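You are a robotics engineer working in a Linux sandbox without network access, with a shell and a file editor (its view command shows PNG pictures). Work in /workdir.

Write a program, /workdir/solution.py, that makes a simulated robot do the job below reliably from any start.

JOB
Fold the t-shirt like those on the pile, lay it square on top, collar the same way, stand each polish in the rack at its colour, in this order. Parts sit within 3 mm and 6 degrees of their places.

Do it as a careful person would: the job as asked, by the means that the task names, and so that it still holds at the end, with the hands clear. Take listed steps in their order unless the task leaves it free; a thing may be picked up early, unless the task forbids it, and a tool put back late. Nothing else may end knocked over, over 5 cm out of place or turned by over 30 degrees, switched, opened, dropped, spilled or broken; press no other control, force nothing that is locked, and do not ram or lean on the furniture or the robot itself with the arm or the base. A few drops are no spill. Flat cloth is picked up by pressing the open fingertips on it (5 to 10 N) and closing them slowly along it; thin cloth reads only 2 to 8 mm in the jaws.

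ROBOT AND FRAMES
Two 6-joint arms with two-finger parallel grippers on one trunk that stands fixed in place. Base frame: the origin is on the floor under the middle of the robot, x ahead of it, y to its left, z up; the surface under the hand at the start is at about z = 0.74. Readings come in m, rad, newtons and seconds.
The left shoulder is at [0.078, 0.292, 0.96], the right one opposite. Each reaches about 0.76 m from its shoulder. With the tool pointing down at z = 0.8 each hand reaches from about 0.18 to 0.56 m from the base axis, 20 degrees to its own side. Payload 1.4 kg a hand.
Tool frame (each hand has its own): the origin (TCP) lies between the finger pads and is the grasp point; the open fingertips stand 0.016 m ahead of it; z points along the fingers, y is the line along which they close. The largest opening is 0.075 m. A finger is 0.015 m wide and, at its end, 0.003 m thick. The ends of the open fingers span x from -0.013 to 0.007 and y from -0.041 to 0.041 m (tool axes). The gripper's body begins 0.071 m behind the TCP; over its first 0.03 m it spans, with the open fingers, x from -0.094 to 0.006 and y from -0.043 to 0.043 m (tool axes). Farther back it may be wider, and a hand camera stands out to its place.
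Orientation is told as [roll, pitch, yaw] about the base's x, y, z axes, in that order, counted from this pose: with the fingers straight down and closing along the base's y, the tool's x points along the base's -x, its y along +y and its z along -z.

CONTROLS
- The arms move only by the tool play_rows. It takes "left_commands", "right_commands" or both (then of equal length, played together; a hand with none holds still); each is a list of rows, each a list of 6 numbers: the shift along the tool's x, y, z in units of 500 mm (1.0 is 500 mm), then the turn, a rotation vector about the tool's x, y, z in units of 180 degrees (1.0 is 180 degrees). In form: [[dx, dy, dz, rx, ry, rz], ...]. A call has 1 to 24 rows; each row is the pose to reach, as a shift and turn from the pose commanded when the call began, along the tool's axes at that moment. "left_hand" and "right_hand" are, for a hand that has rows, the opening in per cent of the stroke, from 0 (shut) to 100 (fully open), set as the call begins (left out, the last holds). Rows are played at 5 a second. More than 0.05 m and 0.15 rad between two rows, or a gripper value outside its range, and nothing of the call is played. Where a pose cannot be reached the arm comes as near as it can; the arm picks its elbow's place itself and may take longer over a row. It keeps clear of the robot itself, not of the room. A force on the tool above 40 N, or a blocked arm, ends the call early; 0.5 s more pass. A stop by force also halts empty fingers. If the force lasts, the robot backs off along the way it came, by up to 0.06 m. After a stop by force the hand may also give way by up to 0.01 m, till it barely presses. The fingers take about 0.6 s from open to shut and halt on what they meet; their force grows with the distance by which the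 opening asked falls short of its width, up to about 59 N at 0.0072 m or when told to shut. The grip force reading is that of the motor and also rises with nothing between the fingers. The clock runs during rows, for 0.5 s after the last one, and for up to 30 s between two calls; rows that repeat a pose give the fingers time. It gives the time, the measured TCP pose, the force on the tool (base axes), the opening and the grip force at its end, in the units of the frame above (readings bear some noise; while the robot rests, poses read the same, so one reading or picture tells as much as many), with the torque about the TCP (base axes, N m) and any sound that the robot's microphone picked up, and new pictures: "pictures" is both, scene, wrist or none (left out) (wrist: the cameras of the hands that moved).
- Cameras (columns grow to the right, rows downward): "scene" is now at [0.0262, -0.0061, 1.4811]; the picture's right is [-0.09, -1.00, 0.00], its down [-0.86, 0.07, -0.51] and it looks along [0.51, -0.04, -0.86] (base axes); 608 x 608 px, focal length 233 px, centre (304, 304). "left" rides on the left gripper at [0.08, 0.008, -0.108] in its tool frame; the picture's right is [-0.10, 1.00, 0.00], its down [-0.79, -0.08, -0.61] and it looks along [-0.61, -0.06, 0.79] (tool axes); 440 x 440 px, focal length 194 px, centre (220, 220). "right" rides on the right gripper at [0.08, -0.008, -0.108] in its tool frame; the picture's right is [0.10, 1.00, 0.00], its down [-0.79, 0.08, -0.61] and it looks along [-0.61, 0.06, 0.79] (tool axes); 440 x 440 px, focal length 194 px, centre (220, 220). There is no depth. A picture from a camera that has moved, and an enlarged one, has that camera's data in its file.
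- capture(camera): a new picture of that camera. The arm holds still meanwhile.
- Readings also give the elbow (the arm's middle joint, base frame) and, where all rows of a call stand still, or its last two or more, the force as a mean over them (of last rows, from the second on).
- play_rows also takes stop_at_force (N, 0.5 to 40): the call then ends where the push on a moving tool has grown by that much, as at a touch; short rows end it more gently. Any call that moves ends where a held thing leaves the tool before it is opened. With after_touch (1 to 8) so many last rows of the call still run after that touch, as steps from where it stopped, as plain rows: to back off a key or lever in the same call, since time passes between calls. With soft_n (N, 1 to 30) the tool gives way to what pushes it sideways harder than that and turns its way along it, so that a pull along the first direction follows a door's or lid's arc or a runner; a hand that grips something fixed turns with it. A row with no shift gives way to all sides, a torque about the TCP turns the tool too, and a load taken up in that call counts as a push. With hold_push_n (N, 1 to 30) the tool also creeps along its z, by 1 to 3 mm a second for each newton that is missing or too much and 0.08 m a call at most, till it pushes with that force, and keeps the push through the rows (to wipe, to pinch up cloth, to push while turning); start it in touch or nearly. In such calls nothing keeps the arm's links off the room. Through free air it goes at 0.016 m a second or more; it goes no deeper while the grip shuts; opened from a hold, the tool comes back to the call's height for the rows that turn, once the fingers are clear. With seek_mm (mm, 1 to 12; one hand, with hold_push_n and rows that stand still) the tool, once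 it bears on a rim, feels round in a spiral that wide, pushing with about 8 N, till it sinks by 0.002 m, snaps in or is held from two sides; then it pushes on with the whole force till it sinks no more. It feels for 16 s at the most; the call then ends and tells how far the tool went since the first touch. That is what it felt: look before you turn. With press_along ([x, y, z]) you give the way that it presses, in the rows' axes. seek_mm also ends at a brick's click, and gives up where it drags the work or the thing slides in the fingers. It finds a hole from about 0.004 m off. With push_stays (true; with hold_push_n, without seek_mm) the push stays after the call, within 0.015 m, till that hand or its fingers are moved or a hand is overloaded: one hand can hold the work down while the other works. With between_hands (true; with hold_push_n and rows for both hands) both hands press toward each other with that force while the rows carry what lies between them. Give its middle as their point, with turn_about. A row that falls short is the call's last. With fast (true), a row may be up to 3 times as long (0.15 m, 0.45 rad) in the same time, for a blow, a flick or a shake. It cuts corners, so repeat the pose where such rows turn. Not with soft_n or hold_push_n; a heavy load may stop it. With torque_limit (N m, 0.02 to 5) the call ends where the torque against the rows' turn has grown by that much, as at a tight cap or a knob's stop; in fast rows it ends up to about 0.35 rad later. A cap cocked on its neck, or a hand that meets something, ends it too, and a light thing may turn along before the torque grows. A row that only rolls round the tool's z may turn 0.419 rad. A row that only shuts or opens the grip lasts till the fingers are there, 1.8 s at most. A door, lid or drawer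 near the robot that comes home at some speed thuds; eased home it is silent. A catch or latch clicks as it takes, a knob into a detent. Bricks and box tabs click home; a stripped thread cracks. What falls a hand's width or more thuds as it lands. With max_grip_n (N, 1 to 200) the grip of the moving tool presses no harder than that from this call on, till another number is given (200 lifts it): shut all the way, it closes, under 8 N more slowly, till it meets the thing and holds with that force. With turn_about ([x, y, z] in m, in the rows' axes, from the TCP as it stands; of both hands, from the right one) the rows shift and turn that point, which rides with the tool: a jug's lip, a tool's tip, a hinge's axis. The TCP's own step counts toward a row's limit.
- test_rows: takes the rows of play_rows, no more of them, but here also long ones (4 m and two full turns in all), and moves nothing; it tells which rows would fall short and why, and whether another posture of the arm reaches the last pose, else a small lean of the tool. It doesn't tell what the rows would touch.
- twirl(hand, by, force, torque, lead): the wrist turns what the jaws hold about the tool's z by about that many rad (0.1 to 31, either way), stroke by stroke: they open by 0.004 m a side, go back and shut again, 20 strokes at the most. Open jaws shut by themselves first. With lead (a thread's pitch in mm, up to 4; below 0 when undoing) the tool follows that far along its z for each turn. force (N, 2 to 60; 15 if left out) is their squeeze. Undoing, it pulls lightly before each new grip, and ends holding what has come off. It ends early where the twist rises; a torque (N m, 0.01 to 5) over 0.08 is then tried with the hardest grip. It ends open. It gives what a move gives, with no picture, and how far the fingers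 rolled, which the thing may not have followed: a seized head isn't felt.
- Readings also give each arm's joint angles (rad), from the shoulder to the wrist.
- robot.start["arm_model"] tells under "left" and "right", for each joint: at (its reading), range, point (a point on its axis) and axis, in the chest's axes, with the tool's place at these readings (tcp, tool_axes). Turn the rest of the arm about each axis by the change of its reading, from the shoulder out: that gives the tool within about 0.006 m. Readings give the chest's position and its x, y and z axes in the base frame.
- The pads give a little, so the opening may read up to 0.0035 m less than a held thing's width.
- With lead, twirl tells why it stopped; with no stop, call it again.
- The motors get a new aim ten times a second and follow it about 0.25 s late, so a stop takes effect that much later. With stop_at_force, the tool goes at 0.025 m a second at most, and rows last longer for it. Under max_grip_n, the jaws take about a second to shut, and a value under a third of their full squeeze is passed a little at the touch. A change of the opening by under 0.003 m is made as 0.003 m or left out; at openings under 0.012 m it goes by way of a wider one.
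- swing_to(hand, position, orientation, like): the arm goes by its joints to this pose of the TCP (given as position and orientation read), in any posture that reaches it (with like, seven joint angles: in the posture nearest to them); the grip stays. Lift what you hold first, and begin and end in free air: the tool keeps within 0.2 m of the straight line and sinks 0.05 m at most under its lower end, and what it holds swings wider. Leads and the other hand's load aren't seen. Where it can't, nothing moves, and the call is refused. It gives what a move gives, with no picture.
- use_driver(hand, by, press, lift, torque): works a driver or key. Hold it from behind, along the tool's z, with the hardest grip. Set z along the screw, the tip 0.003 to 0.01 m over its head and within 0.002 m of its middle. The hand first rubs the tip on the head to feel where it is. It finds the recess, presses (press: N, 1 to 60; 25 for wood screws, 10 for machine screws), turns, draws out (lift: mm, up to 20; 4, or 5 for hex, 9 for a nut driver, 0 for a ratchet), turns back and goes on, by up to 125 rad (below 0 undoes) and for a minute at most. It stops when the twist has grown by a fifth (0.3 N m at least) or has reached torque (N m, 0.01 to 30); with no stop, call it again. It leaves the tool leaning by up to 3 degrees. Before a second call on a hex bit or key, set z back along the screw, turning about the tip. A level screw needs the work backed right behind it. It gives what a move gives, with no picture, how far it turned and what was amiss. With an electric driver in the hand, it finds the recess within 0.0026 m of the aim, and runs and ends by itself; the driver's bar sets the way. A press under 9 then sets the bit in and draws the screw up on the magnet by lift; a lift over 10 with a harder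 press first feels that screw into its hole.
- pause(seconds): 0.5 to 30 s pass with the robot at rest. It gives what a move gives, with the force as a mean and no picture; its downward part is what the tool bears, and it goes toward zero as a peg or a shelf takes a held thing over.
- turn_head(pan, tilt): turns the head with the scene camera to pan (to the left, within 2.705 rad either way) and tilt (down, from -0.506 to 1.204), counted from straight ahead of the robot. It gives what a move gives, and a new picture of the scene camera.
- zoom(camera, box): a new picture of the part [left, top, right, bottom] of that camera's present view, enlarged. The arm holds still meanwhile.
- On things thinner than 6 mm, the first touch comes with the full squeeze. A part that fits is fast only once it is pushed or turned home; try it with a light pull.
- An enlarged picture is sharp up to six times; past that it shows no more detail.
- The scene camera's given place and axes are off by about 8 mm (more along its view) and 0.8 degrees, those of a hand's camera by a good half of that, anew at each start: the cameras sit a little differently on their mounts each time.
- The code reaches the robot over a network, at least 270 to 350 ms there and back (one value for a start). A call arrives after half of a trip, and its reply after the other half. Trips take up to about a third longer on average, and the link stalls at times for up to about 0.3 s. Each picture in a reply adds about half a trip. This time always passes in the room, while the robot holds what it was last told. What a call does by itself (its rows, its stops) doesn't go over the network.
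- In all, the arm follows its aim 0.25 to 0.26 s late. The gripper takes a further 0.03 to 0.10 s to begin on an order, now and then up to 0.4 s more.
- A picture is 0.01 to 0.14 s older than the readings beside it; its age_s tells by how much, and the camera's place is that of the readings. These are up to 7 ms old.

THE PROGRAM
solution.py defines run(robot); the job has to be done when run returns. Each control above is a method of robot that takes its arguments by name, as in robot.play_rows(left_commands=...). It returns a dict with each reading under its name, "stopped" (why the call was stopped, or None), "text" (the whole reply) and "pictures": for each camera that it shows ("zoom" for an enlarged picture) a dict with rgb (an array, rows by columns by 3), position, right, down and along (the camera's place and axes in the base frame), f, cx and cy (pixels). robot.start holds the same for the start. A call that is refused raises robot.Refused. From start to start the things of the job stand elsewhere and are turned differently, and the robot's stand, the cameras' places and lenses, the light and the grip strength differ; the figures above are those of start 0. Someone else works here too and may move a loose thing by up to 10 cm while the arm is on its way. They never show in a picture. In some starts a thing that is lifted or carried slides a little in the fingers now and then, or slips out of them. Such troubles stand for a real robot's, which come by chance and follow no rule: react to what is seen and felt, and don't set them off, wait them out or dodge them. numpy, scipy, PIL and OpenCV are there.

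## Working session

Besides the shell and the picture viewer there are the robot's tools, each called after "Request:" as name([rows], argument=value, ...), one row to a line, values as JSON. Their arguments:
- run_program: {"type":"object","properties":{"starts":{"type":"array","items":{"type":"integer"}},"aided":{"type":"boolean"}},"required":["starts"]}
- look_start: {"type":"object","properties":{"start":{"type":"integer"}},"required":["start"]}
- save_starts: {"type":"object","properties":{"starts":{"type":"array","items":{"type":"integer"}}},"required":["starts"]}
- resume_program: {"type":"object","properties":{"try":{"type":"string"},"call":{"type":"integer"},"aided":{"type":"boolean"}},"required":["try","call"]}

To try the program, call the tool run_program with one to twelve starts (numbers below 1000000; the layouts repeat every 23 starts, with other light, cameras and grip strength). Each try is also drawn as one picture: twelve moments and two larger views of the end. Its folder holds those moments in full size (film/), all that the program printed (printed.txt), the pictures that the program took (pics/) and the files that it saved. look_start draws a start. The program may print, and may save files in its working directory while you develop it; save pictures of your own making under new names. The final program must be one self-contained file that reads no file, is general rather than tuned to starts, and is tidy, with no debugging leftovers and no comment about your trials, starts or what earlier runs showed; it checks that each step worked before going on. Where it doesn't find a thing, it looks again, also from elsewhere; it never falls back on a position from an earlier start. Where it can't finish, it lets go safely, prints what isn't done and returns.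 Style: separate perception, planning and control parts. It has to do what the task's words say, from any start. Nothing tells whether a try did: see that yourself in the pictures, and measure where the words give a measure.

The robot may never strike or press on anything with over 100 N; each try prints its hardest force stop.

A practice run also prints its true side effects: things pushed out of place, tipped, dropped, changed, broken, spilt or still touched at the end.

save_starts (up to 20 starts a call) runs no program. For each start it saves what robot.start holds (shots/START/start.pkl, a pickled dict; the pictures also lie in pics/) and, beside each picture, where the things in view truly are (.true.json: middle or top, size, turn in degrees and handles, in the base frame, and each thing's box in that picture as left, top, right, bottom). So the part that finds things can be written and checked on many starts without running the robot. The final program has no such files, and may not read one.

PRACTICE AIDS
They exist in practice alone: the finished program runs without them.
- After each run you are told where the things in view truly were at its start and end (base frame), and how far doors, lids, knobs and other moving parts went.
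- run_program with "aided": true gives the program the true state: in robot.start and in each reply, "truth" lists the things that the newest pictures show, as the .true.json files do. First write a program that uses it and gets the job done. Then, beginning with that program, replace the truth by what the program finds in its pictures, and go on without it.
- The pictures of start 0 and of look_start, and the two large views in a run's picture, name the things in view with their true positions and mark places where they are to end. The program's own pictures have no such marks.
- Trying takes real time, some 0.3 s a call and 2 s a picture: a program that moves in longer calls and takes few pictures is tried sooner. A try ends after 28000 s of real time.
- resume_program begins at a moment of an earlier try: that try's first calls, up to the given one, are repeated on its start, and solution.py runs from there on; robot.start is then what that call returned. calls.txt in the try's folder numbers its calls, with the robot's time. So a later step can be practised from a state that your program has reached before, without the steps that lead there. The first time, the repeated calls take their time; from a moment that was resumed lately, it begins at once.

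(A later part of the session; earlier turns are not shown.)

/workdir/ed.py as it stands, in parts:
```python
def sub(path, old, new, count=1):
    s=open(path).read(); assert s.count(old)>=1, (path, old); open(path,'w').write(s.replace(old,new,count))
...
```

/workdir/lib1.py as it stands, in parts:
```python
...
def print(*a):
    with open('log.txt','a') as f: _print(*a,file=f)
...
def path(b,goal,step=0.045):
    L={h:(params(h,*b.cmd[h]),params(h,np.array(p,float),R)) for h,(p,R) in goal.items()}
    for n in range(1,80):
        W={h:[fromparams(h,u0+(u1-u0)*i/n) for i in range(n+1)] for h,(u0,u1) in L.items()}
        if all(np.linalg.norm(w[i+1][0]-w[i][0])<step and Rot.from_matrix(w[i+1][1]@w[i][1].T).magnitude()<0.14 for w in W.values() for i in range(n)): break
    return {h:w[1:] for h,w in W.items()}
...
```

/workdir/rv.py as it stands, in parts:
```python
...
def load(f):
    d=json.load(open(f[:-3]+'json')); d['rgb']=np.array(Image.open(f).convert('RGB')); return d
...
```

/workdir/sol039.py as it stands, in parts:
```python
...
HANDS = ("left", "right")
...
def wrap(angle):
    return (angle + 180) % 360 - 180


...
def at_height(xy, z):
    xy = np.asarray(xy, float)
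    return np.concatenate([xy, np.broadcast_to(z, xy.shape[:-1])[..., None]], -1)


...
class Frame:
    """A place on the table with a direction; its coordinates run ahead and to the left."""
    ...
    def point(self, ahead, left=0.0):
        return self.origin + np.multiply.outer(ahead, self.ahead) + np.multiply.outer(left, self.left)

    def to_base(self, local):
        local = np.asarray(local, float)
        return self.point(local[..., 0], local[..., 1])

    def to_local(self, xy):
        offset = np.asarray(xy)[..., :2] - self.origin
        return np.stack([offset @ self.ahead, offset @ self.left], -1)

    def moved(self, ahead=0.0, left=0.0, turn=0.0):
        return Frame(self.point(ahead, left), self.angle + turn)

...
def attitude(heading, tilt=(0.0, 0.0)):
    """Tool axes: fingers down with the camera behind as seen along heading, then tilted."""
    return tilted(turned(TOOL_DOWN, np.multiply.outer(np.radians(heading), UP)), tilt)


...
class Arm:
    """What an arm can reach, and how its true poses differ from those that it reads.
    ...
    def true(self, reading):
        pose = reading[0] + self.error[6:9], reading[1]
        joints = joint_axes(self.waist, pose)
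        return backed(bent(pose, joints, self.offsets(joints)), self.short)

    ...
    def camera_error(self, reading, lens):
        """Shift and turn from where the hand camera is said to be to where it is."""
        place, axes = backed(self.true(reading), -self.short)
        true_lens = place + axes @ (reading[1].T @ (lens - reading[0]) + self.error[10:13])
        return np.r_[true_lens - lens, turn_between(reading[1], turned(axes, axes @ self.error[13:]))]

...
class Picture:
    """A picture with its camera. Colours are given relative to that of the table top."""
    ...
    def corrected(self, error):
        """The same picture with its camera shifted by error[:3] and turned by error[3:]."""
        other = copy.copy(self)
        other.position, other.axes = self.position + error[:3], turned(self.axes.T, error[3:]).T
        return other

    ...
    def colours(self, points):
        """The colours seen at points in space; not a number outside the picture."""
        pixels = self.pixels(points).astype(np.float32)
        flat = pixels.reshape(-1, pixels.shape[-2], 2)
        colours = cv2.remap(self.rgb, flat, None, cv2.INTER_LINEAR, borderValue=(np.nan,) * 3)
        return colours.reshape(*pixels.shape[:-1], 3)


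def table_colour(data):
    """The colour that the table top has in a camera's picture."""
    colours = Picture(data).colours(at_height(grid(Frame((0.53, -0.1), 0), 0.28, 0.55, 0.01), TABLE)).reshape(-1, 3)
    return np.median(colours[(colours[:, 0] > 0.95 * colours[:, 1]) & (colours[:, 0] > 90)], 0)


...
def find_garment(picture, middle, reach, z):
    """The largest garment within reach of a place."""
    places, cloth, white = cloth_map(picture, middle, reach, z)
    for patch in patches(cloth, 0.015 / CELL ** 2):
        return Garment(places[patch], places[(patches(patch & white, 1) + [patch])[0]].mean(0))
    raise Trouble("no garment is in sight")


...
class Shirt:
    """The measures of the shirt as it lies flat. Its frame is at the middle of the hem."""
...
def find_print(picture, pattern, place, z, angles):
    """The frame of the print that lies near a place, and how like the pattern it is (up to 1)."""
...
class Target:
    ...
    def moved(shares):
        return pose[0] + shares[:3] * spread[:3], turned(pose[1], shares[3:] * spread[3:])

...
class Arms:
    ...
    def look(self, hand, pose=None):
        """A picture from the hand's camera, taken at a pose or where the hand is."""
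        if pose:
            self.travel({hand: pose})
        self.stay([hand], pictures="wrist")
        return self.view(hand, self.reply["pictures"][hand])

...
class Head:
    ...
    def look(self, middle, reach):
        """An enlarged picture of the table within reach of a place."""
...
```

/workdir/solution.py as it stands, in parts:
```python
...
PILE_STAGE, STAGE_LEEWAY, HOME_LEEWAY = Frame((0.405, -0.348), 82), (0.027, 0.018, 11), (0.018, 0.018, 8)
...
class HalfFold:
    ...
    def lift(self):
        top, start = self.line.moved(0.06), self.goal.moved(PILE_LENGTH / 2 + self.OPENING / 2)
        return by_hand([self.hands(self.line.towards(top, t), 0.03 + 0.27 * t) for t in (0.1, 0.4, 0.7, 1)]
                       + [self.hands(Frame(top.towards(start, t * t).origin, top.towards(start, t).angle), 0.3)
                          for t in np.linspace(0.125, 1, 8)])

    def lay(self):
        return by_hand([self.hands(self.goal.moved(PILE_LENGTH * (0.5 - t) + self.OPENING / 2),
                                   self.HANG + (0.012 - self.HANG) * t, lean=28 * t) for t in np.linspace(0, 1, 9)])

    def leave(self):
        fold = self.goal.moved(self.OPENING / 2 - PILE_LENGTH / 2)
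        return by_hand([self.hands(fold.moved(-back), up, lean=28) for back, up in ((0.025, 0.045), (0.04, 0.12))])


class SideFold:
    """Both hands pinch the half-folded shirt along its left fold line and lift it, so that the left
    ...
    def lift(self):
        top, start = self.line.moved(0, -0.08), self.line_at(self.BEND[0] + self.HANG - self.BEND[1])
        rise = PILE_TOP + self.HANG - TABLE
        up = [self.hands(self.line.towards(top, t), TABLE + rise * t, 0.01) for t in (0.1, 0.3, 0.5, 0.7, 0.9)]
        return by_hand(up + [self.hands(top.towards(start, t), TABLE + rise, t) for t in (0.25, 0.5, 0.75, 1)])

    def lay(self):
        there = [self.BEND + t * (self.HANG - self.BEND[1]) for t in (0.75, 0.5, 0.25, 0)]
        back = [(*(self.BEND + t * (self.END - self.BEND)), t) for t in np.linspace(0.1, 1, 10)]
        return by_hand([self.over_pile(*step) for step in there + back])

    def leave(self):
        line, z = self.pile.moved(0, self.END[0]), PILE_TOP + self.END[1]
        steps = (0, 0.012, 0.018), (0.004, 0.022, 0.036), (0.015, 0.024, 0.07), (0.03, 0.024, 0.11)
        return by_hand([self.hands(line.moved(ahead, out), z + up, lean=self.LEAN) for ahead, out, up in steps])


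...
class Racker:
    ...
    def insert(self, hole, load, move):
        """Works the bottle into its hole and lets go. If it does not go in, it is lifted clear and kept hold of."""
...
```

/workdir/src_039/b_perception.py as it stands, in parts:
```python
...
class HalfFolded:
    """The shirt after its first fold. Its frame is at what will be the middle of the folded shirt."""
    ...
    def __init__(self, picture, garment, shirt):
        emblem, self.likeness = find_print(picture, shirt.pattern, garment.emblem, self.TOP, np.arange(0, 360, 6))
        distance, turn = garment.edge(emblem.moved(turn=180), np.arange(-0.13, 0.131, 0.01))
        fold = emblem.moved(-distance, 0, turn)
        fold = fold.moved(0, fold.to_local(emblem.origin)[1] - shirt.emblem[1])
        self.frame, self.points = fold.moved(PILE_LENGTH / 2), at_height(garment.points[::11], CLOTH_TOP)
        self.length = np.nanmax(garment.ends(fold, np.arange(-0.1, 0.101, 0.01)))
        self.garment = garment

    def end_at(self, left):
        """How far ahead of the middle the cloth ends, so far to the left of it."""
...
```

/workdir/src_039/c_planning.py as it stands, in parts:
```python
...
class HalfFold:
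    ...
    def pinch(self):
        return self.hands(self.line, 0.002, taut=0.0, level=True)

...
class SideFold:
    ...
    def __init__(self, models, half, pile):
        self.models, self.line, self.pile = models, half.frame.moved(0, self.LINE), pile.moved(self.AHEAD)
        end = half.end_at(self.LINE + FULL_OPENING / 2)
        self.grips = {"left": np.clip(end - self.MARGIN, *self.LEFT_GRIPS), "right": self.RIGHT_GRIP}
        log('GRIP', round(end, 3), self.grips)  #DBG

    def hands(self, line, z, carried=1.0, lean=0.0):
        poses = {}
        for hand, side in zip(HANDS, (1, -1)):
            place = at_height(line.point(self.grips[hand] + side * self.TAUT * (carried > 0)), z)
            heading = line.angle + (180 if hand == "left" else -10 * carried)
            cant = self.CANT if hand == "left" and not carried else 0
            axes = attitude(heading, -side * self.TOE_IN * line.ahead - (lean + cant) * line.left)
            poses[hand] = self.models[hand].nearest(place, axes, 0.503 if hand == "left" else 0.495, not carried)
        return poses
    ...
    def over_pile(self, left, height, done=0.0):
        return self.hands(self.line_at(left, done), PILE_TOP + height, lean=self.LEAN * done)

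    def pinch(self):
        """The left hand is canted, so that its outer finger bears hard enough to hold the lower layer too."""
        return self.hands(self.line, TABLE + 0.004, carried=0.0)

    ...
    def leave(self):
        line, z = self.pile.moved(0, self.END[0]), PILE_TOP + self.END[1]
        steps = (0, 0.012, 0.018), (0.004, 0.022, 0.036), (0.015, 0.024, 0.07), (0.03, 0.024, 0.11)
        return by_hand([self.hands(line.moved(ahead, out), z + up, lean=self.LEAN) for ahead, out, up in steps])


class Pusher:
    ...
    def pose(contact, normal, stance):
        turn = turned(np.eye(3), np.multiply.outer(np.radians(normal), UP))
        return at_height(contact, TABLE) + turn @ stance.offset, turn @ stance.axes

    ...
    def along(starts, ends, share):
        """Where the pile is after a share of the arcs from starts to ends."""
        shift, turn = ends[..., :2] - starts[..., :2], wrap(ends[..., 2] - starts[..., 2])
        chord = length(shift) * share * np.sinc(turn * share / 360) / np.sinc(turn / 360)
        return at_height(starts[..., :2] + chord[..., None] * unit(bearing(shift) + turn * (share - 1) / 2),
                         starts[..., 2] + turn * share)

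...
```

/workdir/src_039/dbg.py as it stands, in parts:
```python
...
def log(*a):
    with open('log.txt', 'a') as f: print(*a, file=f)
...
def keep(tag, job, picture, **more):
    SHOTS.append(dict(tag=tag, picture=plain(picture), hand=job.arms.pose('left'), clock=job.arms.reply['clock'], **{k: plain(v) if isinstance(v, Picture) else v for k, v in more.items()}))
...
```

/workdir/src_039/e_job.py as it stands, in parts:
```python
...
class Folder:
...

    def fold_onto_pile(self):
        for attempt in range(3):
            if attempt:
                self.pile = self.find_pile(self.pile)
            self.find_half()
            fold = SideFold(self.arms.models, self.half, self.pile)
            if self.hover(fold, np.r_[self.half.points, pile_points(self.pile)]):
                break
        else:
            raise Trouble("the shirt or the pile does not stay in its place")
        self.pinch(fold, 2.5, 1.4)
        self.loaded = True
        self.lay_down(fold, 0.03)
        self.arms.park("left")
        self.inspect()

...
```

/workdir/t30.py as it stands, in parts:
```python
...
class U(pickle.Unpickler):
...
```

View /workdir/m.png

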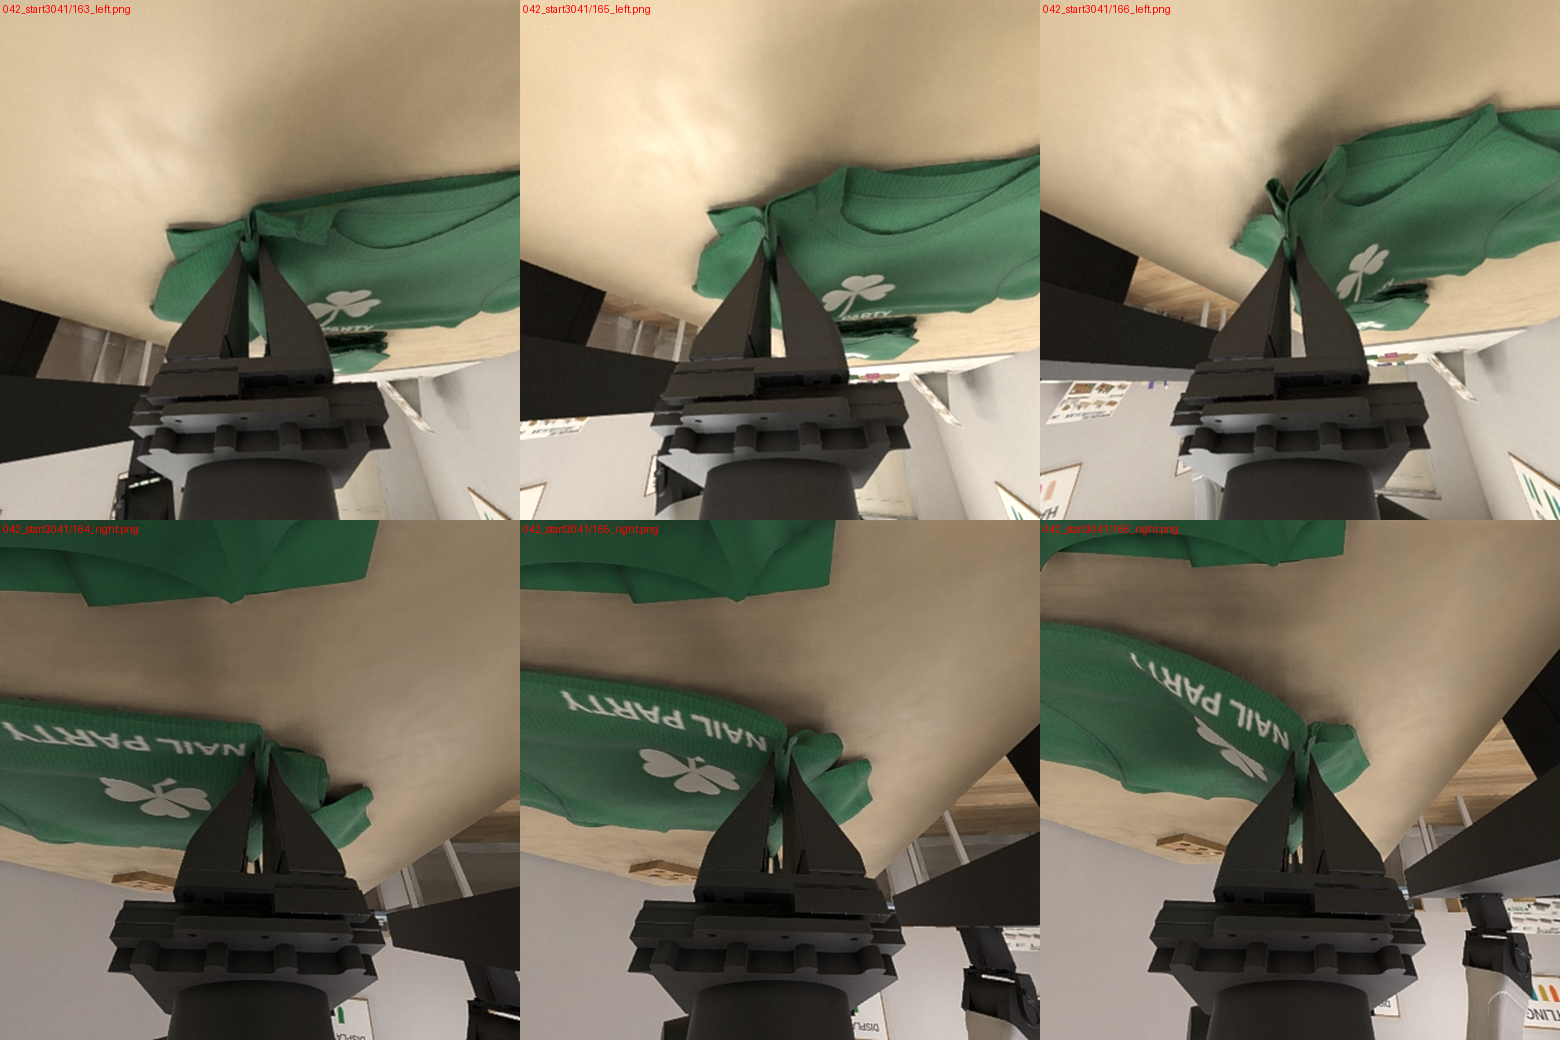

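```bash
cd /workdir && cat > t58.py <<'E'
import sys,glob,os,numpy as np,importlib,cv2
from PIL import Image
from t30 import U
from rv import load
from scipy.spatial.transform import Rotation
S=importlib.import_module('sol039')
r=U(open('runs/040_start3041/record.pkl','rb')).load()
l=r['looks'][0]; p=S.Picture(l[1],l[2]).corrected(l[3]); sh=S.Shirt(p,S.find_garment(p,(0.5,-0.14),(0.36,0.4),S.CLOTH_TOP)); flat=p
half=S.Frame((0.502,-0.063),74.35)
ims=[]
for hand,f in (('left','163_left'),('right','164_right')):
    recs=[x for x in r['record'] if hand in (x[3].get('pictures') or {})]
    rep=recs[0][3]; d0=rep['pictures'][hand]; col=S.table_colour(d0)
    R=Rotation.from_euler('xyz',rep[hand+'_orientation']).as_matrix()@S.TOOL_DOWN; t=np.array(rep[hand+'_position'])+S.TIP*R[:,2]
    p0=S.Picture(d0); M=R.T@p0.axes.T; m=R.T@(p0.position-t)
    p=S.Picture(load(f'runs/042_start3041/pics/{f}.png'),col); R=p.axes.T@np.linalg.inv(M); u,_,v=np.linalg.svd(R); R=u@v; t=p.position-R@m
    arm=S.Arm(hand,r['record'][-1][2][hand]); p=p.corrected(arm.camera_error((t,R),p.position)); tips=arm.true((t,R))[0]
    print(hand,'tips',half.to_local(tips).round(4),tips[2].round(4))
    for z in (0.745,0.748,0.752):
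        fr,like=S.find_print(p,sh.pattern,half.point(-0.039,0.03),z,half.angle+np.arange(-12,13,6))
        print(z,half.to_local(fr.origin).round(4),round(S.wrap(fr.angle-half.angle),1),round(like,3),'grip',fr.to_local(tips).round(4))
    g=half.to_base(np.stack(np.mgrid[0.2:-0.2:600j,0.25:-0.15:600j],-1))
    ims.append(np.clip(np.nan_to_num(p.colours(S.at_height(g,0.748)))*[230,200,160],0,255).astype(np.uint8))
print('neck',half.to_local(np.array([0.514,0.048])))
Image.fromarray(np.hstack(ims)).save('m.png')
E
python3 t58.py
```

```text
left tips [0.08   0.1198] 0.7402
0.745 [-0.0471  0.0325] -3.1 0.838 grip [0.1222 0.0941]
0.748 [-0.0392  0.0353] -3.5 0.835 grip [0.1139 0.0916]
0.752 [-0.0287  0.0387] -2.8 0.821 grip [0.1046 0.0864]
right tips [-0.0992  0.111 ] 0.744
0.745 [-0.0264  0.0294] -6.7 0.947 grip [-0.0819  0.0725]
0.748 [-0.0328  0.032 ] -6.7 0.953 grip [-0.0753  0.0707]
0.752 [-0.0415  0.0354] -6.9 0.938 grip [-0.0664  0.0681]
neck [0.11012208 0.01838826]
```

View /workdir/m.png

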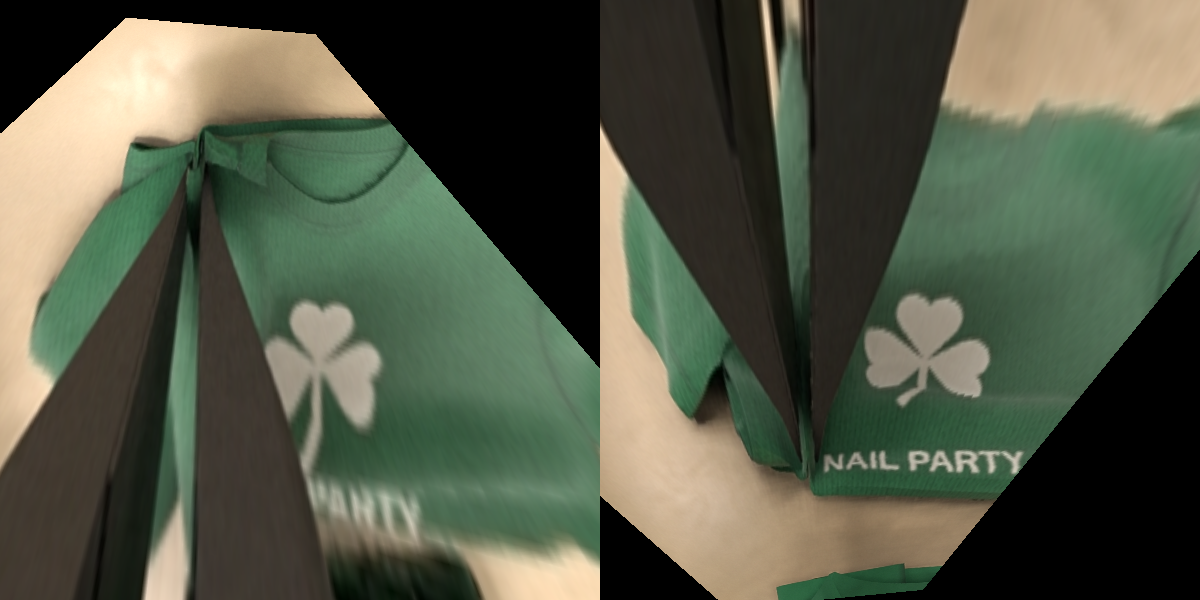

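```bash
cd /workdir && python3 - <<'E'
from ed import *
p='src/c_planning.py'
sub(p,'''        log('GRIP', round(end, 3), self.grips)  #DBG

    def hands(self, line, z, carried=1.0, lean=0.0):
        poses = {}
        for hand, side in zip(HANDS, (1, -1)):
            place = at_height(line.point(self.grips[hand] + side * self.TAUT * (carried > 0)), z)
            heading = line.angle + (180 if hand == "left" else -10 * carried)
            cant = self.CANT if hand == "left" and not carried else 0
            axes = attitude(heading, -side * self.TOE_IN * line.ahead - (lean + cant) * line.left)
''','''        self.slack = dict.fromkeys(HANDS, 0.0)
        log('GRIP', round(end, 3), self.grips)  #DBG

    def allow_for(self, middle, tips):
        """Notes how much more cloth than planned lies between each hand's tips and the shirt's middle line."""
        for hand in HANDS:
            self.slack[hand] = np.clip(middle.to_local(tips[hand])[1] - self.LINE + self.OPENING / 2, -0.012, 0.025)

    def hands(self, line, z, carried=1.0, done=0.0):
        poses = {}
        for hand, side in zip(HANDS, (1, -1)):
            ahead, slack = self.grips[hand] + side * self.TAUT * (carried > 0), self.slack[hand]
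            place = at_height(line.point(ahead, slack * done), z + slack * (1 - done))
            heading = line.angle + (180 if hand == "left" else -10 * carried)
            cant = self.CANT if hand == "left" and not carried else 0
            axes = attitude(heading, -side * self.TOE_IN * line.ahead - (self.LEAN * done + cant) * line.left)
''')
sub(p,'PILE_TOP + height, lean=self.LEAN * done)','PILE_TOP + height, done=done)')
sub(p,'z + up, lean=self.LEAN) for','z + up, done=1.0) for')
sub('src/b_perception.py','''        self.garment = garment

    def end_at''','''        self.garment, self.emblem = garment, emblem

    def end_at''')
sub('src/e_job.py','''    def fold_onto_pile(self):''','''    def gauge_grips(self, fold):
        """Sees by the print how far the pinch has drawn the shirt along."""
        drawn = self.half.emblem.moved(0, fold.OPENING / 2)
        picture = self.arms.look("right")
        emblem, likeness = find_print(picture, self.shirt.pattern, drawn.origin, HalfFolded.TOP,
                                      drawn.angle + np.arange(-12, 13, 4))
        if likeness > 0.8:
            fold.allow_for(emblem.moved(0, -self.shirt.emblem[1]), {hand: self.arms.pose(hand)[0] for hand in HANDS})
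        keep('gauge', self, picture, half=self.half.frame.row, tips={h: self.arms.pose(h)[0] for h in HANDS}, truth=self.arms.reply.get('truth')); log('SLACK', round(likeness, 2), 'print', (1000 * drawn.to_local(emblem.origin)).round(), round(wrap(emblem.angle - drawn.angle), 1), 'slack', *(round(1000 * fold.slack[h]) for h in HANDS), 'tips', *((1000 * self.half.frame.to_local(self.arms.pose(h)[0])).round() for h in HANDS), 'neck', [(1000 * self.half.frame.to_local(np.array(t['neck']))).round() for t in self.arms.reply.get('truth', []) if 'neck' in t])  #DBG

    def fold_onto_pile(self):''')
sub('src/e_job.py','''        self.pinch(fold, 2.5, 1.4)
''','''        self.pinch(fold, 2.5, 1.4)
        self.gauge_grips(fold)
''')
E
grep -n "lean=" src/c_planning.py; ./mk.sh x12.py; sed -n 1,200p fake.py | head -120; python3 fake.py 2 | tail -8; grep SLACK log.txt; rm -f log.txt
```

```text
30:    def hands(self, line, height, taut=TAUT, lean=0.0, level=False):
52:                                   self.HANG + (0.012 - self.HANG) * t, lean=28 * t) for t in np.linspace(0, 1, 9)])
56:        return by_hand([self.hands(fold.moved(-back), up, lean=28) for back, up in ((0.025, 0.045), (0.04, 0.12))])
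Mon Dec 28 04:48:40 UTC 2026
"""kinematic dry run of solution.py: checks row limits and reach"""
import numpy as np, pickle, sys, os, traceback
from scipy.spatial.transform import Rotation as Rot
import lib1 as L, surv
class Fake:
    class Refused(Exception): pass
    def __init__(s,start):
        s.start=pickle.load(open(f'/workdir/shots/{start}/start.pkl','rb')); s.sv=surv.load()[start%23]
        s.p={h:(np.array(s.start[h+'_position']),L.rpy2R(s.start[h+'_orientation'])) for h in L.H}; s.t=0; s.gap={h:0.075 for h in L.H}
    def rep(s,**k):
        d={'clock':s.t,'stopped':None,'text':'clock','pictures':{h:s.start['pictures'][h] for h in L.H}}
        for h in L.H:
            p,R=s.p[h]; d[h+'_position']=p; d[h+'_orientation']=Rot.from_matrix(R@L.R0).as_euler('xyz'); d[h+'_ft_force']=[0,0,0]; d[h+'_wrist_torque']=[0,0,0]; d[h+'_finger_gap']=max(0.014 if h=='left' else 0.006,s.gap[h]); d[h+'_finger_force']=0
        d.update(k); return d
    def pause(s,**k): return s.rep()
    def turn_head(s,**k): return s.rep(pictures=s.sv[0]['pictures'])
    def zoom(s,**k): return s.rep(pictures={'zoom':s.sv[3]['pictures']['zoom'] if k['camera']=='scene' and k['box'][2]<330 else s.sv[0]['pictures']['scene']})
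    def play_rows(s,**k):
        for h in L.H:
            if h+'_commands' not in k: continue
            p0,Q=s.p[h]; prev=(p0,Q); n=len(k[h+'_commands']); assert 1<=n<=24
            if h+'_hand' in k: s.gap[h]=k[h+'_hand']*0.00075
            bad=[]
            for r in k[h+'_commands']:
                p=p0+Q@np.array(r[:3])*0.5; R=Q@Rot.from_rotvec(np.array(r[3:])*np.pi).as_matrix(); m=3 if k.get('fast') else 1
                assert np.linalg.norm(p-prev[0])<=0.05*m and Rot.from_matrix(R@prev[1].T).magnitude()<=0.15*m,'row too long'
                tp=p+L.TIP*R[:,2]; D,a,q1,q3,q4,q5,q6=j=L.joints(h,tp,R); cam=p+R@[0.08,0,-0.108]
                if D>0.512 or abs(q4)>1.5 or abs(q6)>2.04 or abs(q5)>1.5 or D<0.17 or cam[2]<0.765: bad.append((np.round(tp,3),np.round(j,2),round(cam[2],3)))
                prev=(p,R)
            if bad: print('  t',round(s.t,1),h,len(bad),bad[-1])
            s.p[h]=prev
        s.t+=n*0.2+0.9; return s.rep()
if __name__=='__main__':
    os.chdir('/tmp'); sys.path.insert(0,'/workdir'); import solution as S
    S.calibrated=lambda h,v,t:(S.Arm(h),1.0)
    S.find_bottles0=S.find_bottles; S.fit_bottle=lambda p,pose,*a:(pose,0.9); S.fit_rack=lambda p,f,*a:(f,0.9); S.Folder.find_half=lambda s:(s.arms.park(*S.HANDS),setattr(s,'half',type('H',(),dict(frame=S.HALF_FOLD_PLACE,points=s.shirt.points,end_at=lambda l:0.07))))
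    S.has_moved=lambda p,q:False; S.lies_neatly=lambda *a:True; S.Racker.clear_the_way=S.Racker.fill=lambda s:s.survey()
    S.Folder.find_pile=lambda s,e: (s.arms.look("right",S.view_of(s.arms.models["right"],e.origin,0.33,100)),e)[1]
    for st in map(int,sys.argv[1:]):
        open('log.txt','w'); f=Fake(st); print('start',st)
        try: S.run(f)
        except Exception: traceback.print_exc()
        print('  time',round(f.t))
    self.gauge_grips(fold)
    ~~~~~~~~~~~~~~~~^^^^^^
  File "/workdir/solution.py", line 1650, in gauge_grips
    drawn = self.half.emblem.moved(0, fold.OPENING / 2)
            ^^^^^^^^^^^^^^^^
AttributeError: type object 'H' has no attribute 'emblem'

  time 213grep: log.txt: No such file or directory
```

```bash
cd /workdir && sed -i 's/dict(frame=S.HALF_FOLD_PLACE,points/dict(frame=S.HALF_FOLD_PLACE,emblem=S.HALF_FOLD_PLACE.moved(-0.04),points/' fake.py && python3 fake.py 2 | tail -8; grep SLACK /tmp/log.txt
python3 - <<'E'
import sys,os; os.chdir('/tmp'); sys.path.insert(0,'/workdir')
import solution as S, numpy as np
H=type('H',(),dict(frame=S.HALF_FOLD_PLACE,end_at=lambda l:0.09))
for dp in [(0,0,0),(0.027,0,0),(-0.027,0,0),(0,-0.018,0),(0,0,11),(0,0,-11),(0.02,-0.012,-6)]:
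  for sl in (0,0.025):
    f=S.SideFold({h:S.Arm(h) for h in S.HANDS},H,S.Frame(S.PILE_STAGE.origin+dp[:2],S.PILE_STAGE.angle+dp[2])); f.slack['left']=sl
    try:
        W=[f.lift(),f.lay(),f.leave()]
        print(dp,sl,[round(float(np.degrees(np.arccos(-w['left'][k][1][2,2])))) for w in W for k in (0,-1)], W[1]['left'][-1][0].round(3))
    except Exception as e: print(dp,sl,e)
E
```

```text
start 2
Done: getting ready.
Done: making room for the shirt.
Done: folding the shirt onto the pile.
Done: leaving the pile in its place.
Done: standing the polishes in the rack.
  time 294
SLACK 0.32 print [  9. -31.] -29.4 slack 0 0 tips [ 77. 133.] [-118.  125.] neck []
(0, 0, 0) 0 [20, 67, 66, 30, 30, 28] [ 0.334 -0.244  0.797]
(0, 0, 0) 0.025 [20, 71, 69, 28, 28, 28] [ 0.309 -0.241  0.797]
(0.027, 0, 0) 0 [20, 69, 68, 32, 32, 30] [ 0.361 -0.244  0.797]
(0.027, 0, 0) 0.025 [20, 72, 71, 30, 29, 28] [ 0.336 -0.241  0.797]
(-0.027, 0, 0) 0 [20, 66, 63, 28, 28, 28] [ 0.307 -0.244  0.797]
(-0.027, 0, 0) 0.025 [20, 69, 66, 28, 28, 28] [ 0.282 -0.241  0.797]
(0, -0.018, 0) 0 [20, 70, 68, 34, 33, 32] [ 0.334 -0.262  0.797]
(0, -0.018, 0) 0.025 [20, 73, 72, 31, 31, 30] [ 0.309 -0.259  0.797]
(0, 0, 11) 0 [20, 68, 65, 34, 34, 33] [ 0.315 -0.26   0.797]
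(0, 0, 11) 0.025 [20, 73, 69, 33, 33, 32] [ 0.29  -0.261  0.797]
(0, 0, -11) 0 [20, 67, 66, 28, 28, 28] [ 0.355 -0.232  0.797]
(0, 0, -11) 0.025 [20, 71, 69, 28, 28, 28] [ 0.331 -0.224  0.797]
(0.02, -0.012, -6) 0 [20, 70, 69, 33, 32, 31] [ 0.365 -0.249  0.797]
(0.02, -0.012, -6) 0.025 [20, 73, 73, 29, 28, 28] [ 0.341 -0.243  0.797]
```

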